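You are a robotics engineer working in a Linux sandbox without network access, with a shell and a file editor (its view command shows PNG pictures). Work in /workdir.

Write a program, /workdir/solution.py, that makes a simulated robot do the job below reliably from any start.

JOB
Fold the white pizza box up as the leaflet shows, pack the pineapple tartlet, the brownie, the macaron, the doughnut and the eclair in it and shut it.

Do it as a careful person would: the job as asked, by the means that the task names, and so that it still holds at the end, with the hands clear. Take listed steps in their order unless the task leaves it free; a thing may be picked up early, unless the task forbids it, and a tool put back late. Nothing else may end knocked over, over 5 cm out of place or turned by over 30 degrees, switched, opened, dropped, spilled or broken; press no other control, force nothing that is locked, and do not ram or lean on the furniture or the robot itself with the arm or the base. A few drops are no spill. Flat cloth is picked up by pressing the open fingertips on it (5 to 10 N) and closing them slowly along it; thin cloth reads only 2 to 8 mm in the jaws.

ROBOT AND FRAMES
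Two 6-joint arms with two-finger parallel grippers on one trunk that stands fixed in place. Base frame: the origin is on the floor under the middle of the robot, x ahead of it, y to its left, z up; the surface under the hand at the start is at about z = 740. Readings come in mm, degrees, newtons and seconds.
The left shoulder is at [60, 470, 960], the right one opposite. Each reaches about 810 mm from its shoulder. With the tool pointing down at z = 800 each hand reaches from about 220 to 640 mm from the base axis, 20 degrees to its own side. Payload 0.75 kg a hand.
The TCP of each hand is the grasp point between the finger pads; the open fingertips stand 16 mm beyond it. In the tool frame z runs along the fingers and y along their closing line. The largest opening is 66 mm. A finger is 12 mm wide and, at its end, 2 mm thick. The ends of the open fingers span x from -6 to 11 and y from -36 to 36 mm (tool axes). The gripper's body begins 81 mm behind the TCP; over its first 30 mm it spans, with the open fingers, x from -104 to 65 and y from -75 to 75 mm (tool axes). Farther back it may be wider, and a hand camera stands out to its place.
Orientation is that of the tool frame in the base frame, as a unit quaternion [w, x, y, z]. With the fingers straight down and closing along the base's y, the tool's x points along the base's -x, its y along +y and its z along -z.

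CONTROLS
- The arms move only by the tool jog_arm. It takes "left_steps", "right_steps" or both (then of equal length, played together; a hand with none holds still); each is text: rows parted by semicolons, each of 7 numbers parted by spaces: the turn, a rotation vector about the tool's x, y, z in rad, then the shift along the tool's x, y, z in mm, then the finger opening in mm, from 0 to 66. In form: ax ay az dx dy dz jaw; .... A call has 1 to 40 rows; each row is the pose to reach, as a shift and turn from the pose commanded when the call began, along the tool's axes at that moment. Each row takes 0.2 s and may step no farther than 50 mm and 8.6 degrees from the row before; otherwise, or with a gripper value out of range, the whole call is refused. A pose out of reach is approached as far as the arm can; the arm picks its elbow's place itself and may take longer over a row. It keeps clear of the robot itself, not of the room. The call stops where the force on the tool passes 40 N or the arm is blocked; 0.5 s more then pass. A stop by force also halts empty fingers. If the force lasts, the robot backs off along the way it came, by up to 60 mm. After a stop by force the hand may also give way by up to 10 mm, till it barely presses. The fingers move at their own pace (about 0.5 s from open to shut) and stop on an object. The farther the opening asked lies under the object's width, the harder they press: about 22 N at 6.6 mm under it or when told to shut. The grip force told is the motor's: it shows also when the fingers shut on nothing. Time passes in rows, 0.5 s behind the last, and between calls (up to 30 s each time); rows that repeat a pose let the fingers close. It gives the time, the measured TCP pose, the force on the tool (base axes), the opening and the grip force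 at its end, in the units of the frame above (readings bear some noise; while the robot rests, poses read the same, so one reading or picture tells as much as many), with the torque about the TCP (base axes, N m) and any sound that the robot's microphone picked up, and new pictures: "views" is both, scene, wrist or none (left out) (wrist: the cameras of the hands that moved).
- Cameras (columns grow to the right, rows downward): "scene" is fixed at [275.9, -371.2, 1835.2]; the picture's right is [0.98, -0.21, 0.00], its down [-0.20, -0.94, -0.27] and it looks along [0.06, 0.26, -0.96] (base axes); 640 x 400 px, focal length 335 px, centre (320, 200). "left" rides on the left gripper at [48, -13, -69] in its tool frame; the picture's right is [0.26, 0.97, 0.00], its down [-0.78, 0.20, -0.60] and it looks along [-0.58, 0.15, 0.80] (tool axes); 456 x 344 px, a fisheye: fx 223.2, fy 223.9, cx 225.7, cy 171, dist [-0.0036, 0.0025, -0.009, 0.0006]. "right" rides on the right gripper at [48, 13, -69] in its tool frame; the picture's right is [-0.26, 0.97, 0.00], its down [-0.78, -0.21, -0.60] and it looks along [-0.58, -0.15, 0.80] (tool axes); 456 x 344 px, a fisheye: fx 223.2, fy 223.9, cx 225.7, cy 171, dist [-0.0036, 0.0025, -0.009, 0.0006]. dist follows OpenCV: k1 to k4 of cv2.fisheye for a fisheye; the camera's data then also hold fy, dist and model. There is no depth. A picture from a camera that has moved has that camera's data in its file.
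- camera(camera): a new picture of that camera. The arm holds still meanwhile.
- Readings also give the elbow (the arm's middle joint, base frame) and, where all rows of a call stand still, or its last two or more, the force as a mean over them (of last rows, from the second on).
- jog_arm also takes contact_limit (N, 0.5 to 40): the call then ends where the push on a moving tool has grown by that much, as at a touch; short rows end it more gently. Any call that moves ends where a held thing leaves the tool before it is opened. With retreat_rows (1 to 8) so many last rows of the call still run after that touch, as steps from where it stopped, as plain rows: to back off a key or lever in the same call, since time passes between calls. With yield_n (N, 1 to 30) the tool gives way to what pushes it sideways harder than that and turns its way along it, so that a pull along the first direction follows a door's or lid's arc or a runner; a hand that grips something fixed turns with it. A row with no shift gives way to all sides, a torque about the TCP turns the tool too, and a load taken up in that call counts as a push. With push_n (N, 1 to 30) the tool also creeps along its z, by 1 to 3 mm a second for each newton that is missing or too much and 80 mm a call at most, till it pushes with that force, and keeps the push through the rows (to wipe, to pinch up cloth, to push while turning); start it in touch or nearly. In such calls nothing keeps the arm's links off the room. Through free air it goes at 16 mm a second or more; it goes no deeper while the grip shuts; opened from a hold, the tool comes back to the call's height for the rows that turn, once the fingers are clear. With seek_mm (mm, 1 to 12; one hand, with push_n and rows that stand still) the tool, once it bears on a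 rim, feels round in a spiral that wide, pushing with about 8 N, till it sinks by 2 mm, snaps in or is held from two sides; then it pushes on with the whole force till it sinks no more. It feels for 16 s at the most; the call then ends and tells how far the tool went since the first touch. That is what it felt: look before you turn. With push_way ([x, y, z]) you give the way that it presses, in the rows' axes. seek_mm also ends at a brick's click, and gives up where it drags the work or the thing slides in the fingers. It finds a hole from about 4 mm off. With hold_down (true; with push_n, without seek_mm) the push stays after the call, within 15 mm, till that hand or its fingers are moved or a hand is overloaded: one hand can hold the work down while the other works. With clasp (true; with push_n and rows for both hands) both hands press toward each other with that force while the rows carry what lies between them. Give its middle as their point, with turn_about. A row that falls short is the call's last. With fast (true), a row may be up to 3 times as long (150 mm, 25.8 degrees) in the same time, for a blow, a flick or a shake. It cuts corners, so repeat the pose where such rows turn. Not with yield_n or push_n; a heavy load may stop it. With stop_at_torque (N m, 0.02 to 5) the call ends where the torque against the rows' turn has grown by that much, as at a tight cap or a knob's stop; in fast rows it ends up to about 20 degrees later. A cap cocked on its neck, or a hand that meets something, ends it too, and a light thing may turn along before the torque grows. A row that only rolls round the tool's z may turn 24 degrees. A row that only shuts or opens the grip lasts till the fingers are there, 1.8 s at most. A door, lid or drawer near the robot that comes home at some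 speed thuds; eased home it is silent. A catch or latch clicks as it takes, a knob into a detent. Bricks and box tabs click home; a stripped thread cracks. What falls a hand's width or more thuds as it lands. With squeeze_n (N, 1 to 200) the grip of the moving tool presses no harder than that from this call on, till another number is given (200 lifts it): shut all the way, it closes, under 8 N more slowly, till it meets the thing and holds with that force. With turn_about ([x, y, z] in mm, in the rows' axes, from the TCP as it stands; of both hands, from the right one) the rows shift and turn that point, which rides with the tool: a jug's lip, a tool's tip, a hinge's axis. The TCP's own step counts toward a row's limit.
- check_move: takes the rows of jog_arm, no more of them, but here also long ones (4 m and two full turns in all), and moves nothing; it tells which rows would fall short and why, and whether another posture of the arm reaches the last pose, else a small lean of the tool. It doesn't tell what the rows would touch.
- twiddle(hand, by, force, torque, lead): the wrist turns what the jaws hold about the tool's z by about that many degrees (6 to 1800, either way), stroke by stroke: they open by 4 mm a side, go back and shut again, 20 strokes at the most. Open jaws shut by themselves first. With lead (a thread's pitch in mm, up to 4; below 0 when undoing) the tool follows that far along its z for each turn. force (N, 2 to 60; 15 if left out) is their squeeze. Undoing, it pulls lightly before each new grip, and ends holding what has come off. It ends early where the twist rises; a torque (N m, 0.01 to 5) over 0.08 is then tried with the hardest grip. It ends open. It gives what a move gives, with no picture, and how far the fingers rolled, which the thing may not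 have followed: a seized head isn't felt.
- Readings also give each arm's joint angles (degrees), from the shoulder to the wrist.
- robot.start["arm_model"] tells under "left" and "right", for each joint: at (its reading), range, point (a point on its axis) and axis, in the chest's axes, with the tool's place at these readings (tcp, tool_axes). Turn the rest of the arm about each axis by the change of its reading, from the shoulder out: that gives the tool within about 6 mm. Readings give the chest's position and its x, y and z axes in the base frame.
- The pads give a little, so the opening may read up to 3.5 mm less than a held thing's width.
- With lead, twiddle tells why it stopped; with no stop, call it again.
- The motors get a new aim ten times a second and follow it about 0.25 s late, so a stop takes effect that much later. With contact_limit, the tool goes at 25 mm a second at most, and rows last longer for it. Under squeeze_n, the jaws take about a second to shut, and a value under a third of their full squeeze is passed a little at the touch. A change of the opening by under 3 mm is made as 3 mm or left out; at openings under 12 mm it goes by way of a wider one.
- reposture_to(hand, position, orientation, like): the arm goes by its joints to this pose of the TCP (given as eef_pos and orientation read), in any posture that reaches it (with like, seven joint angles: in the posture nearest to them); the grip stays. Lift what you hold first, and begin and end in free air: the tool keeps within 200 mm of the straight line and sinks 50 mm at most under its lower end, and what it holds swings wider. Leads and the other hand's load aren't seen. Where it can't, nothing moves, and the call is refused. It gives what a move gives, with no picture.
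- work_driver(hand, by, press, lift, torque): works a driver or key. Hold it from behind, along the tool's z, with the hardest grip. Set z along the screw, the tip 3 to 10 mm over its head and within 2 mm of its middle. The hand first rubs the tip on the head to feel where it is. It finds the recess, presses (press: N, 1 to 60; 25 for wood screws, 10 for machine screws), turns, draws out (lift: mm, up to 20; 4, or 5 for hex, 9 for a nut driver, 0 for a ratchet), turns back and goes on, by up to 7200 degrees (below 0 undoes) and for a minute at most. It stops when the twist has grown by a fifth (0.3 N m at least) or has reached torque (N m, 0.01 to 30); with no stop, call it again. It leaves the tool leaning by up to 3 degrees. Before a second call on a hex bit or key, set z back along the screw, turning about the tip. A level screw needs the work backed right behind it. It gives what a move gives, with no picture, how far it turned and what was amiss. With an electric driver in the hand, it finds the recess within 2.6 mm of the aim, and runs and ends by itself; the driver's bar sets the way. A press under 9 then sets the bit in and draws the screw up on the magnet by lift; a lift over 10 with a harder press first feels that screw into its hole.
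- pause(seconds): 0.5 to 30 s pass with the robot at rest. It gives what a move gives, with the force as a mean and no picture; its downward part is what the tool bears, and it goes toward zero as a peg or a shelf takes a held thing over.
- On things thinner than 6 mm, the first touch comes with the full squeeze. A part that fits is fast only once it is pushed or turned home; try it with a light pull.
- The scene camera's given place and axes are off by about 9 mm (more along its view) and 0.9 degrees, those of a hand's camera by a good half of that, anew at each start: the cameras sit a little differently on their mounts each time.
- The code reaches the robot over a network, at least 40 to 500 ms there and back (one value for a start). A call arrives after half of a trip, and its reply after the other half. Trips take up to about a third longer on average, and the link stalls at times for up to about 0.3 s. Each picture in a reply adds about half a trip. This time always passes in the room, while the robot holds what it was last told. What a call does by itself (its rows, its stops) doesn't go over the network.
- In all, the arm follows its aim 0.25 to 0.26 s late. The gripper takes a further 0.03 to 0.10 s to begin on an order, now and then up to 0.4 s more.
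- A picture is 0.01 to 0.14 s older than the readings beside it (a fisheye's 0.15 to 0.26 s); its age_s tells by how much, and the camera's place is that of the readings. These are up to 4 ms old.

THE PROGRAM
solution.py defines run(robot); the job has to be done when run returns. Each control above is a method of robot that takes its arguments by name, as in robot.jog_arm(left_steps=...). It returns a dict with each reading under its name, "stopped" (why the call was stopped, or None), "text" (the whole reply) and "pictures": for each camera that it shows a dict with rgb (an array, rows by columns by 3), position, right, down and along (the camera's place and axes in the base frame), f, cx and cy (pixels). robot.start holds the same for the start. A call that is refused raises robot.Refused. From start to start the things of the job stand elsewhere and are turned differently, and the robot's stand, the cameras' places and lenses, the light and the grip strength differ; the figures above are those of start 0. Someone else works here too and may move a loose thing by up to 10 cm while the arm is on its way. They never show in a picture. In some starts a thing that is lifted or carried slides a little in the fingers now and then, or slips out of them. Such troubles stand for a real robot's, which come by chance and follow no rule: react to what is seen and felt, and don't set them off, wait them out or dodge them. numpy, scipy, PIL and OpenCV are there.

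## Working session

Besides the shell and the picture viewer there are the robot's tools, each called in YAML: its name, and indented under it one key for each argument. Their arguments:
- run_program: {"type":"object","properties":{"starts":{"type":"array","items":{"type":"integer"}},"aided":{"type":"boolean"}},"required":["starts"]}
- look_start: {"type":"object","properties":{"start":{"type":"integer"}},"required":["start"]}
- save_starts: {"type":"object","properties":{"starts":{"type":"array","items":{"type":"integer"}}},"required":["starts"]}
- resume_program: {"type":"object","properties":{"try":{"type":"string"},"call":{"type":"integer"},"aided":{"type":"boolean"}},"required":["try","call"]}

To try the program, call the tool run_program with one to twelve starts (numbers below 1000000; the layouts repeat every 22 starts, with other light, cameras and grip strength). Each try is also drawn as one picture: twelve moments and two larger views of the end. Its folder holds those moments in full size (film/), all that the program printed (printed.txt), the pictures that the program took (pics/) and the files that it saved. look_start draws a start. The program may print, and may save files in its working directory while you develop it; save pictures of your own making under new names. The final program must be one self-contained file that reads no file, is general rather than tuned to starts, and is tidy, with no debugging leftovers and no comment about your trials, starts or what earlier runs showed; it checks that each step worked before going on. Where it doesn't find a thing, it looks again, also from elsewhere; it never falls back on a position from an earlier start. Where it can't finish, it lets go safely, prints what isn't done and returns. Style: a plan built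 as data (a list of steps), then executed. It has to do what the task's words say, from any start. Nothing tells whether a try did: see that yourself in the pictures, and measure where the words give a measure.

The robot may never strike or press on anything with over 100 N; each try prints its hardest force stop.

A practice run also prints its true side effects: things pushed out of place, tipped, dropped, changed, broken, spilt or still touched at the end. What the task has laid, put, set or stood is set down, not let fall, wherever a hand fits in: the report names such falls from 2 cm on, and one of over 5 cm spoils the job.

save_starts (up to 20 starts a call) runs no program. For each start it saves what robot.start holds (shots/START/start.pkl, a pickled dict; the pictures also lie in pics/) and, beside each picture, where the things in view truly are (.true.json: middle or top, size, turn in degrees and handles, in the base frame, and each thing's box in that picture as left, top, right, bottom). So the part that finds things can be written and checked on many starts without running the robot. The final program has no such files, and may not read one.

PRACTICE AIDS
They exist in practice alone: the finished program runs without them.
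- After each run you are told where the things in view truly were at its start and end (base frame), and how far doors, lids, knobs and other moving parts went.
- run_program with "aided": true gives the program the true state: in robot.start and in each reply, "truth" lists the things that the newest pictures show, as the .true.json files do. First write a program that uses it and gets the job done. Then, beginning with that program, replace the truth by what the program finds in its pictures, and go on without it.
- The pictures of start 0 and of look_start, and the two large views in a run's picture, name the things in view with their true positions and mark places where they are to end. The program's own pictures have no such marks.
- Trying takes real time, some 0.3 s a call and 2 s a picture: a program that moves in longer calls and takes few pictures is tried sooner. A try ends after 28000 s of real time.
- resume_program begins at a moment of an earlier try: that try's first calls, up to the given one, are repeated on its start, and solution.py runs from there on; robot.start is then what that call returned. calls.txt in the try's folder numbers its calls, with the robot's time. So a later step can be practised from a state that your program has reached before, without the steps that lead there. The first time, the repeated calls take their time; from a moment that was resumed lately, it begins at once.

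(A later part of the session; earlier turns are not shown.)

```bash
cd /workdir && cat src/arm.py src/hand.py src/dbg.py
```

```text
import re
STIFF=np.array([2.7,4.6,4.6,1.8,6.,1.])
def gravity2(side,q):
    p,R,pts,ax=fk(side,q,True)
    ms=[(0.8,pts[1]+(pts[2]-pts[1])*.68),(0.79,pts[2]+(pts[3]-pts[2])*.37),(0.42,pts[3]-(pts[3]-pts[2])*.17),(0.115,pts[3]+R[:,2]*47),(0.75,pts[3]+R[:,2]*110)]
    return sum(ax[1]@np.cross((c-pts[1])/1000,[0,0,-9.81*m]) for m,c in ms)
def play(side,q):
    g=gravity2(side,q)
    return np.array([0,.13+.16*g,.17,0,.08,0]),np.array([.13,.67+.06*g,.37,.14,.22,.17])
class Trouble(Exception): pass
class Stopped(Trouble): pass
class Way:
    """A waypoint: a fingertip's place, the tool's axes, the opening, which tip (0 between both, or +-1), a force to exert."""
    def __init__(s,at,R,jaw=0.,finger=0,force=(0,0,0),speed=120.,rest=0,free=False,pinch=False):
        s.pinch=pinch; s.at=np.array(at,float); s.R=R; s.jaw=jaw; s.finger=finger; s.force=np.array(force,float); s.speed=speed; s.rest=rest; s.free=free
    def but(s,**kw):
        w=Way(s.at,s.R); w.__dict__.update(s.__dict__); w.rest=0; w.free=False; w.__dict__.update({k:np.array(v,float) if k in ('at','force') else v for k,v in kw.items()}); return w
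    def plus(s,d,**kw): return s.but(at=s.at+d,**kw)
    def tip(s): return np.array([3.,s.finger*(s.jaw/2+.5),15.6])
    def tcp(s): return s.at-s.R@s.tip()
def blend(a,b,t):
    mix=lambda u,v:u+(v-u)*t
    return Way(mix(a.at,b.at),a.R@rotmat(rotvec(a.R.T@b.R)*t),mix(a.jaw,b.jaw),mix(a.finger,b.finger),mix(a.force,b.force),pinch=b.pinch)
class Arm:
    def __init__(s,side,world,o):
        s.side=side; s.world=world; s.read(o); s.cmd=s.q.copy(); s.aim=s.q.copy(); s.goal=s.q.copy(); s.dir=np.zeros(6); s.jaw=s.width; s.force=np.zeros(3); s.finger=0; s.pinch=False; s.slack=False
    def read(s,o):
        s.width=o[s.side+'_width']; s.felt=np.array(o[s.side+'_ft_force']); s.grip=o[s.side+'_finger_force']
        s.q=joint_readings(s.side,o)
    def halt(s):
        s.aim,s.goal=s.q.copy(),s.q.copy(); s.force=np.zeros(3); s.slack=False
    def way(s,q=None,finger=None):
        p,R=s.world.tool(s.side,s.goal if q is None else q); w=Way(p,R,s.jaw if q is None else s.width,s.finger if finger is None else finger,s.force,pinch=s.pinch); w.at=p+R@w.tip(); return w
    def here(s,finger=None): return s.way(s.q,finger)
    def joints(s,w,near=None):
        q=s.world.solve(s.side,w.tcp(),w.R,near)
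        if q is None or q[2]<27 or q[4]<12 or np.any(q<LIM[:,0]+2) or np.any(q>LIM[:,1]-2): raise Trouble(f'{s.side} hand cannot reach {np.round(w.at)} {q}')
        return q
    def eased(s,w):
        """The way, leaned about its fingertip as little as the arm's reach demands."""
        axis=np.cross([0,0,-1.],unit((w.at-shoulder(s.side))*[1,1,0]))
        for a in np.radians(np.arange(0,55,.5)):
            e=w.but(R=rotmat(axis*a)@w.R,rest=w.rest,free=w.free); q=s.world.solve(s.side,e.tcp(),e.R)
            if q is not None and q[2]>29 and q[1]<67: return e
        return w
    def leg(s,a,qa,b,n):
        """n steps from a to b as (joints, joints with the force's share, opening)."""
        out=[]; q=qa; qb=s.joints(b) if b.free else None
        for k in range(1,n+1):
            w=blend(a,b,k/n); q=qa+(qb-qa)*k/n if b.free else s.joints(w,q)
            p,R=fk(s.side,q); wrench=np.r_[w.force/1000,np.cross(R@w.tip(),w.force)/1000]
            out.append((q,q+jac(s.side,q).T@wrench/STIFF,w.jaw,w.pinch))
        return out
    def count(s,a,qa,b):
        n=max(np.linalg.norm(b.at-a.at)/(b.speed*.2),np.degrees(np.linalg.norm(rotvec(a.R.T@b.R)))/6.5,np.linalg.norm(b.force-a.force)/2,abs(b.jaw-a.jaw)/25,1)
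        n=int(np.ceil(n))
        while True:
            poses=[fk(s.side,q) for q in [qa]+[x[0] for x in s.leg(a,qa,b,n)]]
            worst=max(max(np.linalg.norm(p1-p0)/26,np.degrees(np.linalg.norm(rotvec(R0.T@R1)))/6.6) for (p0,R0),(p1,R1) in zip(poses,poses[1:]))
            if worst<=1: return n
            n=int(np.ceil(n*worst))
    def rows(s,steps):
        p0,R0=fk(s.side,s.cmd); out=[]; pl,Rl=p0,R0
        for goal,aim,jaw,pinch in steps:
            d=aim-s.aim; s.dir=np.where(np.abs(d)>0.02,np.sign(d),s.dir); s.aim,s.goal,s.jaw,s.pinch=aim,goal,jaw,pinch
            middle,half=play(s.side,goal); want=aim-middle+half*s.dir; p,R=fk(s.side,want)
            over=max(np.linalg.norm(p-pl)/48,np.degrees(np.linalg.norm(rotvec(Rl.T@R)))/8.3,1)
            s.cmd=s.cmd+(want-s.cmd)/over; pl,Rl=fk(s.side,s.cmd)
            out.append([*rotvec(R0.T@Rl),*(R0.T@(pl-p0)),0. if pinch else min(max(jaw,0),66)])
        return '; '.join(' '.join('%.5f'%x for x in r) for r in out)
class Rig:
    def __init__(s,robot):
        s.robot=robot; s.world=World(); s.last=robot.start; s.arm={k:Arm(k,s.world,robot.start) for k in ('left','right')}
    def got(s,o):
        s.last=o
        for a in s.arm.values(): a.read(o)
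        if o['stopped']: print('STOP',o['stopped'])
        return o
    def sync(s,side):
        a=s.arm[side]; p,R=fk(side,a.q); s.got(s.robot.reposture_to(hand=side,position=[float(x) for x in p],orientation=matq(R)))
        a.cmd=ik(side,p,R,a.q); a.aim=a.q.copy(); a.goal=a.q.copy()
    def move(s,views='none',left=None,right=None,sliding=6,**options):
        paths={k:v if isinstance(v,list) else [v] for k,v in (('left',left),('right',right)) if v is not None}
        steps={k:[] for k in paths}; now={k:(s.arm[k].way(),s.arm[k].goal) for k in paths}
        for i in range(max(map(len,paths.values()))):
            nxt={k:s.arm[k].eased(v[i]) if i<len(v) and v[i] is not None else now[k][0].but() for k,v in paths.items()}
            n=max(s.arm[k].count(*now[k],nxt[k]) for k in paths); rest=max(w.rest for w in nxt.values())
            for k in paths:
                leg=s.arm[k].leg(*now[k],nxt[k],n); steps[k]+=leg+leg[-1:]*rest; now[k]=(nxt[k],leg[-1][0])
        total=len(steps[k])
        for k in paths: s.arm[k].force=now[k][0].force; s.arm[k].finger=now[k][0].finger
        i=0
        while i<total:
            for k,a in s.arm.items():
                if a.slack and k not in steps: steps[k]=[(a.goal,a.aim,a.jaw,a.pinch)]*total
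                a.slack=False
            rows={k+'_steps':s.arm[k].rows(v[i:i+40]) for k,v in steps.items()}
            o=s.got(s.robot.jog_arm(views=views if i+40>=total else 'none',**rows,**options))
            if not o['stopped'] and 'out of reach' not in o['text']: i+=40; continue
            for k,a in s.arm.items():
                if o['stopped'] or k in steps: a.cmd=a.q-play(k,a.q)[0]; a.slack=True
            if sliding and 'left the tool' in (o['stopped'] or ''): i+=int(re.search(r'row (\d+)',o['stopped'])[1])-(sliding>1); sliding-=sliding>1; continue
            for k in paths: s.arm[k].halt()
            raise Stopped(o['stopped'] or 'a row fell short')
        return o
    def at(s,u,v,z): return np.r_[s.world.pose[:2],TABLE]+rz(s.world.pose[2])@[u,v,z]
    def local(s,p): return rz(-s.world.pose[2])@(p-np.r_[s.world.pose[:2],TABLE])
    @property
    def axes(s): return rz(s.world.pose[2])
    def shots(s,*names):
        out=[]
        for n in names:
            o=s.robot.camera(camera=n); out.append((n,Cam(o['pictures'][n]),s.arm[n].q.copy() if n in s.arm else None))
            if 'truth' in o: s.truth=o['truth']
        return out
def aimed(heading,tilt,roll=0.):
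    """Tool axes: fingers tilted from straight down toward the heading; at roll 0 the small camera is on the underside."""
    return rz(heading)@ry(-tilt)@DOWN@rz(roll)
from scipy.spatial import ConvexHull
from functools import lru_cache
def block(x,y,z): return np.array([(a,b,c) for a in x for b in y for c in z],float)
class Solid:
    """A convex body: its faces, and points along its edges."""
    def __init__(s,corners,step=6.):
        h=ConvexHull(corners); s.faces=np.unique(h.equations.round(5),axis=0)
        on=np.abs(corners@s.faces[:,:3].T+s.faces[:,3])<.02
        s.points=np.vstack([np.linspace(corners[i],corners[j],2+int(np.linalg.norm(corners[i]-corners[j])/step))
                            for i in h.vertices for j in h.vertices if i<j and (on[i]&on[j]).sum()>1])
        s.middle=corners.mean(0); s.size=np.linalg.norm(corners-s.middle,axis=1).max()
def gap(A,B,far=40.):
    """The least distance between two lists of (solid, rotation, shift), with the pair's numbers."""
    best=(far,None,None)
    for i,a in enumerate(A):
        for j,b in enumerate(B):
            if np.linalg.norm(a[1]@a[0].middle+a[2]-b[1]@b[0].middle-b[2])>a[0].size+b[0].size+best[0]: continue
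            for (s,R,t),(s2,R2,t2) in ((a,b),(b,a)):
                d=(((s.points@R.T+t-t2)@R2)@s2.faces[:,:3].T+s2.faces[:,3]).max(1).min()
                if d<best[0]: best=(d,i,j)
    return best
FINGER=np.vstack([block((-1.8,7.8),(0,2.4),(15.6,)),block((-22,20),(5.5,27),(-42,)),block((-22,20),(8,38),(-81,))])
FINGERS=[Solid(FINGER,3.),Solid(FINGER*[1,-1,1],3.)]
PALM=[Solid(block((-28,28),(-75,75),(-112,-81))),Solid(block((-34,34),(-34,34),(-225,-112)),12.),Solid(block((-112,-30),(-23,23),(-140,-96))),Solid(block((28,65),(-28,28),(-100,-60)))]
FOREARM=Solid(block((0,300),(-32,32),(-30,30)),12.)
PARTS=['finger+','finger-','rail','wrist','mount','camera','forearm']
def hand_solids(p,R,jaw): return [(f,R,p+R[:,1]*s*jaw/2) for f,s in zip(FINGERS,(1,-1))]+[(s,R,p) for s in PALM]
def arm_solids(world,side,q,jaw):
    c=world.x[world.PART[side]]; p,R,pts,ax=fk(side,q+c[:6],True); x=unit(pts[3]-pts[2])
    return hand_solids(p+c[6:9],R,jaw)+[(FOREARM,np.array([x,ax[2],np.cross(x,ax[2])]).T,pts[2]+c[6:9])]
SLABS={n:Solid(np.vstack([p['poly']+[0,0,z] for z in (-CARD/2,CARD/2)]),4.) for n,p in PANELS.items()}
def box_solids(pose,angles,names=NAMES):
    F=frames(pose,angles); return [(SLABS[n],*F[n]) for n in names]
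PLATFORM=[(Solid(block((-100,170),(-610,610),(790,833)),10.),np.eye(3),np.zeros(3))]
import pickle,os
np.set_printoptions(precision=1,suppress=True,linewidth=170)
TN={'right side':'sideN','left side':'sideF','right front ear':'fearN','left front ear':'fearF','right back ear':'bearN','left back ear':'bearF','front wall':'front','wall top':'top','inner wall':'inner','back wall':'back','right lid wing':'wingN','left lid wing':'wingF','lid flap':'lip'}
def true_state(o):
    T=o.get('truth') or []
    if isinstance(T,dict): T=T['things']
    out={}
    for t in T:
        n=t['name'].replace('white pizza box','').strip()
        if n=='': out['pose']=[*t['centre'],(t['yaw']%360)-180,t.get('tilt')]
        elif 'now' in t: out[TN.get(n,n)]=t['now']
    return out
def say(rig,tag='',arms='lr',frame=None):
    o=rig.last; T=true_state(o); f=frame or (lambda p:p)
    T=' '.join(f'{k}={v}' for k,v in T.items() if k=='pose' or abs(v)>1.5)
    print(tag,'t',o['t'],*[f"| {k[0]} {f(a.here().at)} off {f(a.here().at)-f(a.way().at)} Fz {a.felt[2]} w {a.width}" for k,a in rig.arm.items() if k[0] in arms],T,*[l for l in o['text'].split('\n') if 'sound' in l.lower() or 'click' in l or 'heard' in l])
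import glob
class Counted:
    def __init__(s,robot,n=0): s.robot=robot; s.n=n
    def __getattr__(s,k):
        v=getattr(s.robot,k)
        if k in ('start','Refused'): return v
        def call(**kw):
            o=v(**kw); s.n+=1; return o
        return call
def save(rig,tag=''):
    d={k:v for k,v in rig.__dict__.items() if k not in ('robot','last','truth')}
    pickle.dump(dict(x=rig.world.x,P=rig.world.P,arms={k:{n:v for n,v in a.__dict__.items() if n!='world'} for k,a in rig.arm.items()},notes=getattr(rig,'notes',{})),open(f'st{rig.robot.n}.pkl','wb'))
    print('saved',rig.robot.n,tag)
def restore(rig,d):
    rig.world.x,rig.world.P=d['x'],d['P']; rig.notes=d.get('notes',{})
    for k,v in d['arms'].items(): rig.arm[k].__dict__.update(v)
def resumed(robot,run,call):
    path=glob.glob(f'/workdir/runs/{run:03d}_*')[0]+f'/st{call}.pkl'
    rig=Rig(Counted(robot,call)); restore(rig,pickle.load(open(path,'rb'))); rig.got(robot.start); return rig
def clearance(rig,ways):
    """ways: side -> Way. Prints the gaps between the hands and to the platform."""
    S={k:arm_solids(rig.world,k,rig.arm[k].joints(w),w.jaw) for k,w in ways.items()}
    out=[(k,round(d),PARTS[i]) for k in S for d,i,j in [gap(S[k],PLATFORM)] if i is not None]
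    if len(S)==2:
        d,i,j=gap(S['left'],S['right'])
        if i is not None: out.append((round(d),PARTS[i],PARTS[j]))
    return out
_got=Rig.got
def _logged(s,o):
    _got(s,o)
    if 'short' in o['text']: print('TEXT',[l for l in o['text'].split('\n') if 'short' in l],[k for k in o if not k.startswith(('left','right'))])
    with open('log.txt','a') as f:
        for k,a in s.arm.items(): f.write(' '.join(map(str,[o['t'],int(k=='left'),*a.q,*a.cmd,*a.felt,*o[k+'_torque']]))+'\n')
    return o
Rig.got=_logged

def tell(rig,tag,arms='r',names=None):
    o=rig.last; T=true_state(o); out=[str(tag),'t%.0f'%o['t']]
    for k,a in rig.arm.items():
        if k[0] in arms:
            h,g=a.here(),a.way(); out.append(f"|{k[0]} {ints(rig.local(h.at))} off {ints(rig.axes.T@(h.at-g.at))} w{a.width:.0f}/{a.jaw:.0f} g{a.grip:.0f} F {ints(a.felt)}")
    if 'pose' in T: out.append('P%.0f,%.0f,%.0f'%(T['pose'][0],T['pose'][1],T['pose'][3])+(' TILT %s'%T['pose'][4] if T['pose'][4] else ''))
    out+=[f'{k}={T[k]:.0f}' for k in (names or HINGES) if k in T and (names or abs(T[k])>1.5)]
    print(*out,*[l[:150] for l in o['text'].split('\n') if 'sound' in l.lower() or 'click' in l or 'heard' in l])
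def cheat(rig,pose=True):
    T=true_state(rig.last); W=rig.world
    if pose and 'pose' in T: W.x[36:39]=T['pose'][0],T['pose'][1],T['pose'][3]
    for k,v in T.items():
        if k in HINGES: W.expect(2.,**{k:v})
def ints(v): return ','.join('%d'%round(x) for x in v)
```

```bash
cd /workdir && cat src/fit.py src/world.py
```

```text
from scipy import ndimage
NAMES=list(PANELS)
def _marks():
    """Short pieces of the blank's edges, creases and slots: (panel, middle, half-length vector, outward, kind)."""
    M=[]
    def line(name,a,b,out,kind,step=14.):
        a,b=np.array(a,float),np.array(b,float); n=max(1,int(round(np.linalg.norm(b-a)/step)))
        for k in range(n): M.append((NAMES.index(name),a+(b-a)*(k+.5)/n,(b-a)/n/2,out,kind))
    for name,p in PANELS.items():
        poly=p['poly']
        for i,(a,b) in enumerate(zip(poly,np.roll(poly,-1,0))):
            out=unit(np.cross(b-a,[0,0,1.])); out=out*np.sign(out@(a-poly.mean(0)))
            if i in p['free']: line(name,a,b,out,0)
            elif i==0 and name not in ('base','top','inner'): line(name,a,b,out,1,20.)
    for s in (-1,1): line('base',(s*39,100,0),(s*74,100,0),np.array([0,1.,0]),2,12.)
    for s in (-1,1):
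        line('front',(s*102.5,110,0),(s*102.5,155,0),np.array([1.,0,0]),3); line('back',(s*102.5,-110,0),(s*102.5,-155,0),np.array([1.,0,0]),3)
    M=[m for m in M if not (NAMES[m[0]] in ('inner','front') and 35<abs(m[1][0])<78)]
    for s in (-1,1): line('inner',(s*42,216.1,0),(s*71,216.1,0),np.array([0,1.,0]),0)
    return [np.array(x) for x in zip(*M)]
M_PANEL,M_AT,M_HALF,M_OUT,M_KIND=_marks()
def stacked(F): return np.array([F[n][0] for n in NAMES]),np.array([F[n][1] for n in NAMES])
def hidden(F,eye,P,own=None,grow=1.5,slack=4.):
    """Which of the points P lie behind a panel, seen from eye."""
    out=np.zeros(len(P),bool)
    for k,n in enumerate(NAMES):
        R,t=F[n]; e=R.T@(eye-t); Q=(P-t)@R
        with np.errstate(divide='ignore',invalid='ignore'): s=e[2]/(e[2]-Q[:,2])
        s=np.nan_to_num(s,posinf=9,neginf=9)
        hit=(s>0)&(s<1)&(np.abs(Q[:,2])>CARD/2+.3)&((1-s)*np.linalg.norm(Q-e,axis=1)>slack)
        X=e+(Q-e)*s[:,None]; poly=PANELS[n]['poly']; c=poly.mean(0)
        for a,b in zip(poly,np.roll(poly,-1,0)):
            m=unit([a[1]-b[1],b[0]-a[0],0]); m=m*np.sign(m@(a-c)); hit&=(X-a)@m<grow
        if own is not None: hit&=own!=k
        out|=hit
    return out
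def prepare(cam):
    if hasattr(cam,'lum'): return
    g=cam.rgb.astype(np.float32); cam.lum=cv2.GaussianBlur(np.log(.75*g[...,0]+.25*g[...,2]+8),(0,0),.7)
    v=cv2.GaussianBlur(g.max(2),(0,0),1.); top=np.percentile(v,90)
    dark=cv2.morphologyEx((v<.36*top).astype(np.uint8),cv2.MORPH_OPEN,np.ones((5,5),np.uint8))
    dark[:2]=dark[-2:]=1; dark[:,:2]=dark[:,-2:]=1
    cam.clear=cv2.distanceTransform(1-dark,cv2.DIST_L2,3)
def sample(img,uv):
    uv=uv.astype(np.float32); flat=uv.reshape(uv.shape[0],-1,2)
    return cv2.remap(img,flat[...,0],flat[...,1],cv2.INTER_LINEAR,borderMode=cv2.BORDER_CONSTANT).reshape(uv.shape[:-1])
def match(cam,F,angles,reach,skip=()):
    """For each visible mark the best edges within reach (px) across it. Gives panel, point, pixel, normal, offsets, scores."""
    Rs,ts=stacked(F); R,t=Rs[M_PANEL],ts[M_PANEL]
    eye=np.einsum('nji,nj->ni',R,cam.p-t)-M_AT; face=np.sign(eye[:,2]); rim=np.sign((eye*M_OUT).sum(1))
    fold=np.array([abs(angles.get(n,0.)) for n in NAMES])[M_PANEL]
    at=M_AT.copy(); at[:,2]=CARD/2*np.where(M_KIND==0,-face*rim,face)
    bent=(M_KIND==1)&(fold>25); at[bent]-=(M_OUT*(face*CARD/2*np.tan(np.radians(np.minimum(fold,90)/2)))[:,None])[bent]
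    world=lambda X:np.einsum('nij,nj->ni',R,X)+t
    P=world(at); uv=cam.project(P); half=(cam.project(world(at+M_HALF))-cam.project(world(at-M_HALF)))/2
    size=np.linalg.norm(half,axis=1); nrm=half[:,::-1]*[1,-1]/(size[:,None]+1e-9)
    side=((cam.project(world(at+M_OUT))-uv)*nrm).sum(1); nrm*=np.sign(side)[:,None]
    ok=((P-cam.p)@cam.R[:,2]>15)&(size>1.2)&(sample(cam.clear,uv[:,None])[:,0]>2)&~np.isin(M_PANEL,[NAMES.index(n) for n in skip])
    ok&=np.abs(eye[:,2])>.12*np.linalg.norm(eye,axis=1)
    ok&=(M_KIND!=3)|((fold<5)&(np.where(M_AT[:,0]>0,angles['sideF'],angles['sideN'])<30))
    ok[ok]=~hidden(F,cam.p,P[ok],M_PANEL[ok])
    i=np.flatnonzero(ok)
    if not len(i): return None
    rays=cam.ray(uv[i]+nrm[i]*5); beyond=cam.p+rays*np.clip((TABLE-5-cam.p[2])/np.minimum(rays[:,2],-1e-3),0,2000)[:,None]
    on_card=hidden(F,cam.p,beyond,M_PANEL[i],0,0)
    pad=7; off=np.arange(-reach-pad,reach+pad+1.)
    grid=uv[i,None,None]+nrm[i,None,None]*off[None,:,None,None]+half[i,None,None]*np.linspace(-.85,.85,7)[None,None,:,None]
    prof=sample(cam.lum,grid).mean(2); free=sample(cam.clear,grid).min(2)
    step=-ndimage.gaussian_filter1d(prof,1.,axis=1,order=1)*3.
    wide=np.clip(np.abs(side[i])*1.6,1.,3.)
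    ridge=np.array([ndimage.gaussian_filter1d(p,w,order=2)*w*w*3 for p,w in zip(prof,wide)])
    kind=M_KIND[i]; high=P[i,2]>TABLE+7
    slit=(kind==0)&on_card&~high
    score=np.where(((kind==0)&~on_card&~high)[:,None],step,np.abs(step))
    lines=((kind==1)&~bent[i])|(kind>=2)
    score=np.where(lines[:,None],ridge*np.where(kind==1,3.,.7)[:,None],score)
    score[slit]=0; score[free<3.5]=0
    mid=score[:,pad:-pad]; lo,hi=score[:,pad-1:-pad-1],score[:,pad+1:score.shape[1]-pad+1]
    peak=np.where((mid>=lo)&(mid>hi)&(mid>.035)&(free[:,pad-1:-pad-1]>=3.5)&(free[:,pad+1:score.shape[1]-pad+1]>=3.5),mid,0)
    best=np.argsort(-peak,axis=1)[:,:5]; take=lambda a:np.take_along_axis(a,best,1)
    shift=best-reach+np.clip(.5*(take(lo)-take(hi))/(take(lo)-2*take(mid)+take(hi)-1e-9),-.5,.5)
    keep=~slit&(free[:,pad+reach]>=3.5)
    if not keep.any(): return None
    return dict(mark=i[keep],panel=M_PANEL[i][keep],P=P[i][keep],uv=uv[i][keep],nrm=nrm[i][keep],shift=shift[keep],
                score=np.minimum(take(peak),.25)[keep]/.25,trust=np.where(kind==1,.5,1.)[keep])
def _carried():
    C=np.zeros((len(NAMES),len(HINGES)))
    for i,n in enumerate(NAMES):
        while n!='base': C[i,HINGES.index(n)]=1; n=PANELS[n]['parent']
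    return C
CARRIED=_carried()
def slopes(cam,F,P,nrm,panel):
    """How far the marks move across themselves in the picture, for each number of the camera and of the box."""
    uv=cam.project(P); G=np.array([((cam.project(P+.05*e)-uv)*nrm).sum(1)/.05 for e in np.eye(3)]).T
    about=lambda o:np.cross(P-o,G)*np.pi/180
    hinges=[about(F[n][0]@PANELS[n]['at']+F[n][1])@(F[n][0]@PANELS[n]['axis']) for n in HINGES]
    return np.c_[-G,-about(cam.p)],np.c_[G[:,:2],about(F['base'][1])[:,2],np.array(hinges).T*CARRIED[panel]]
def unpack(cams,y):
    k=6*len(cams); return [moved(c,y[6*j:6*j+3],y[6*j+3:6*j+6]) for j,c in enumerate(cams)],y[k:k+3],dict(zip(HINGES,y[k+3:]))
def gather(cams,y,reach,skip):
    cams,pose,angles=unpack(cams,y); F=frames(pose,angles); ms=[]
    for j,c in enumerate(cams):
        m=match(c,F,angles,reach,skip)
        if m:
            own,box=slopes(c,F,m['P'],m['nrm'],m['panel']); m['J']=np.zeros((len(own),len(y))); m['J'][:,6*j:6*j+6]=own; m['J'][:,6*len(cams):]=box
            m['cam']=np.full(len(own),j); ms.append(m)
    return {k:np.concatenate([m[k] for m in ms]) for k in ms[0]} if ms else None
def guesses(m,cov,keep=4,beam=120,noise=1.8):
    """Pairs marks with edges one after the other, following the likeliest pairings. Gives a few unlike changes."""
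    w,V=np.linalg.eigh(cov); L=V*np.sqrt(np.maximum(w,0)); J=m['J']@L; _,sv,U=np.linalg.svd(J,full_matrices=False); U=U[sv>.3][:14]; J=J@U.T
    D=np.zeros((1,len(U))); P=np.eye(len(U))[None]; gain=np.zeros(1)
    for i in np.random.default_rng(0).permutation(len(J))[:160]:
        Pj=P@J[i]; S=Pj@J[i]+noise**2; e=m['shift'][i]-(D@J[i])[:,None]
        g=np.log(14*m['score'][i]*m['trust'][i]+1e-9)-.5*e*e/S[:,None]-.5*np.log(S/noise**2)[:,None]
        sure=S<(1.6*noise)**2; g=np.c_[g,np.zeros(len(g))]; g[sure[:,None]&(g<g.max(1,keepdims=True))]=-1e9
        total=(gain[:,None]+g).ravel(); best=np.argsort(-total)[:beam]; best=best[total[best]>total[best[0]]-25]
        h,k=np.divmod(best,g.shape[1]); K=Pj[h]/S[h,None]*(k<e.shape[1])[:,None]
        D=D[h]+K*e[h,np.minimum(k,e.shape[1]-1)][:,None]; P=P[h]-K[:,:,None]*Pj[h][:,None,:]; gain=total[best]
    out=[]
    for d in D:
        if len(out)<keep and all(np.percentile(np.abs(J@(d-o)),90)>4 for o in out): out.append(d)
    return [L@U.T@d for d in out]
def refine(cams,y0,info,y,skip):
    for reach in (8,5,3):
        m=gather(cams,y,reach,skip)
        if not m: return None
        J=m['J']; d=np.zeros(len(y))
        for sigma in np.geomspace(max(reach*.5,1.),max(reach*.2,.8),5):
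            like=m['score']*np.exp(-.5*((m['shift']-(J@d)[:,None])/sigma)**2)
            w=like/(like.sum(1,keepdims=True)+.12); m['weight']=w.sum(1); m['seen']=(w*m['shift']).sum(1)/(m['weight']+1e-9)
            W=m['weight']*m['trust']/max(sigma,1.2)**2; H=J.T@(J*W[:,None])+info
            d=np.linalg.solve(H,J.T@(W*m['seen'])-info@(y-y0))
        y=y+d
    m['miss']=m['seen']-J@d
    return dict(y=y,cov=np.linalg.inv(H),marks=m,share=np.average(m['weight'],weights=m['trust']),merit=2*(m['weight']-.3)@m['trust']-.5*(y-y0)@info@(y-y0))
def adjust(cams,y0,cov,skip=()):
    """Fits the cameras' places, the box's pose and its hinges to the pictures, starting from what is expected."""
    info=np.linalg.inv(cov); spread=np.sqrt(np.diag(cov)); starts=[y0]; narrow=np.ones(len(y0)); fits=[]
    for i in range(len(y0)-len(HINGES),len(y0)):
        if spread[i]>12:
            narrow[i]=9/spread[i]; starts+=[y0+np.eye(len(y0))[i]*d*s for d in np.arange(16,2.5*spread[i],16) for s in (-1,1)]
    near=cov*narrow*narrow[:,None]
    for y in starts:
        m=gather(cams,y,3,skip)
        if not m: continue
        reach=3*np.percentile(np.sqrt(np.einsum('ij,jk,ik->i',m['J'],near,m['J'])),85)
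        m=gather(cams,y,int(np.clip(reach,6,60)),skip)
        fits+=[refine(cams,y0,info,y+d,skip) for d in guesses(m,near,4 if len(starts)==1 else 2)]
    return max((f for f in fits if f),key=lambda f:f['merit'],default=None)
def moved(cam,shift,turn):
    c=Cam.__new__(Cam); c.__dict__.update(cam.__dict__); c.p=cam.p+shift; c.R=rotmat(np.radians(turn))@cam.R; return c

def finger_marks(width):
    """Points on the fingers' outline as the hand's camera sees it, with their tangents and a point inside (tool axes)."""
    lines=[((7.89,2.43,15.56),(.206,.423,-1),np.linspace(4,38,8)),((-1.75,.17,15.37),(-.357,.098,-1),np.linspace(4,45,8)),
           ((7.89,.17,15.56),(-9.64,0,-.2),np.linspace(.25,.75,3))]
    out=[]
    for s in (-1,1):
        m=np.array([1,s,1])
        out+=[((np.array(a)+t*np.array(b)+[0,width/2,0])*m,np.array(b)*m,np.array([2,width/2+3,0])*m) for a,b,ts in lines for t in ts]
    return [np.array(x) for x in zip(*out)]
def nominal_mount(s):
    U,_,V=np.linalg.svd(np.array([[.2564*s,.9665,0],[-.7757,.2061*s,-.5965],[-.5767,.1525*s,.8026]]).T)
    return np.array([48,-12.7*s,-69.3]),U@V
MOUNT={'left':nominal_mount(1),'right':nominal_mount(-1)}
def joint_readings(side,o):
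    q=np.delete(o[side+'_joint angles'],2); p,R=fk(side,q); J=jac(side,q)[:3]*np.pi/180
    return q+np.linalg.lstsq(J,np.array(o[side+'_eef_pos'])-p,rcond=None)[0]
class World:
    """What is known of the arms' errors, the cameras' mounts and the box, as a mean and a covariance."""
    PART={'left':slice(0,15),'right':slice(15,30),'scene':slice(30,36)}
    BOX=slice(36,39+len(HINGES))
    def __init__(s):
        arm=[1,.7,.7,2.5,2.5,2.5]+[4,4,3]+[5,5,5,.5,.5,.5]
        s.x=np.zeros(s.BOX.stop); s.P=np.diag(np.array(arm+arm+[7,7,10,.7,.7,.7]+[20,20,5]+[.3]*len(HINGES))**2.)
    @property
    def pose(s): return s.x[36:39].copy()
    @property
    def angles(s): return dict(zip(HINGES,s.x[39:]))
    def spread(s,name): i=39+HINGES.index(name); return np.sqrt(s.P[i,i])
    def reset(s,i,value,spread):
        s.x[i]=value; s.P[i,:]=0; s.P[:,i]=0; s.P[i,i]=spread**2
    def expect(s,spread=10.,**angles):
        for n,a in angles.items(): s.reset(39+HINGES.index(n),a,spread)
    def loosen(s,mm=3.,deg=1.5,hinges=2.):
        i=np.arange(s.BOX.start,s.BOX.stop); s.P[i,i]+=np.array([mm,mm,deg]+[hinges]*len(HINGES))**2
    def tool(s,side,q,x=None):
        c=(s.x if x is None else x)[s.PART[side]]; p,R=fk(side,q+c[:6]); return p+c[6:9],R
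    def solve(s,side,p,R,near=None):
        c=s.x[s.PART[side]]; q=ik(side,p-c[6:9],R,near); return None if q is None else q-c[:6]
    def camera(s,name,cam,q,x):
        c=x[s.PART[name]]
        if name=='scene': return moved(cam,c[:3],c[3:])
        p,R=s.tool(name,q,x); out=moved(cam,0,np.zeros(3)); at,axes=MOUNT[name]
        out.p=p+R@(at+c[9:12]); out.R=R@rotmat(np.radians(c[12:]))@axes
        return out
    def see_fingers(s,side,cam,width):
        own=moved(cam,0,np.zeros(3)); own.p,own.R=MOUNT[side]
        i=np.arange(len(s.x))[s.PART[side]][9:]; P,T,S=finger_marks(width); grey=cam.rgb.astype(np.float32).mean(2)
        m=s.x[i].copy(); info=np.linalg.inv(s.P[np.ix_(i,i)]); at=lambda m:moved(own,m[:3],m[3:]).project
        for reach in (22,10,4,2):
            uv=at(m)(P); n=(at(m)(P+.1*T)-uv)[:,::-1]*[1,-1]; n/=np.linalg.norm(n,axis=1)[:,None]
            n*=np.sign(((uv-at(m)(S))*n).sum(1))[:,None]
            off=np.arange(-reach-4,reach+4.01,.25); prof=sample(grey,uv[:,None]+n[:,None]*off[None,:,None])
            rise=ndimage.gaussian_filter1d(prof,3,axis=1,order=1)[:,16:-16]*(prof[:,4:-28]<.45*np.percentile(grey,90))
            r=off[16:-16][rise.argmax(1)]; J=np.array([((at(m+.02*e)(P)-uv)*n).sum(1)/.02 for e in np.eye(6)]).T; d=np.zeros(6)
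            for sigma in np.geomspace(reach,max(reach/5,.5),5):
                w=(rise.max(1)>2)/(1+((r-J@d)/sigma)**2)**2; H=J.T@(J*w[:,None])/max(sigma,1.)**2+info
                d=np.linalg.solve(H,J.T@(w*r)/max(sigma,1.)**2-info@(m-s.x[i]))
            m+=d
        if w.mean()>.5: s.condition(np.eye(len(s.x))[i],s.P[np.ix_(i,i)],m-s.x[i],np.linalg.inv(H))
        return w.mean()
    def condition(s,A,S,change,C):
        K=s.P@A.T@np.linalg.inv(S); s.x=s.x+K@change; s.P=s.P-K@(S-C)@K.T; s.P=(s.P+s.P.T)/2
    def see(s,shots,skip=(),least=.5):
        """shots: (camera's name, Cam, joint readings). Brings the knowledge in line with the pictures."""
        for n,c,q in shots: prepare(c)
        cams=[s.camera(n,c,q,s.x) for n,c,q in shots]; k=6*len(cams)
        A=np.zeros((k+3+len(HINGES),len(s.x))); A[k:,s.BOX]=np.eye(3+len(HINGES))
        for j,(n,c,q) in enumerate(shots):
            for i in np.arange(len(s.x))[s.PART[n]]:
                y=s.x.copy(); y[i]+=.05; d=s.camera(n,c,q,y)
                A[6*j:6*j+6,i]=np.r_[d.p-cams[j].p,np.degrees(rotvec(d.R@cams[j].R.T))]/.05
        S=A@s.P@A.T+np.diag(np.r_[np.tile([.6]*3+[.15]*3,len(cams)),np.full(3+len(HINGES),.01)]**2)
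        y0=np.r_[np.zeros(k),s.x[s.BOX]]
        fit=adjust(cams,y0,S,skip)
        if fit: fit['cams']=unpack(cams,fit['y'])[0]
        if fit and fit['share']>least: s.condition(A,S,fit['y']-y0,fit['cov'])
        return fit
```

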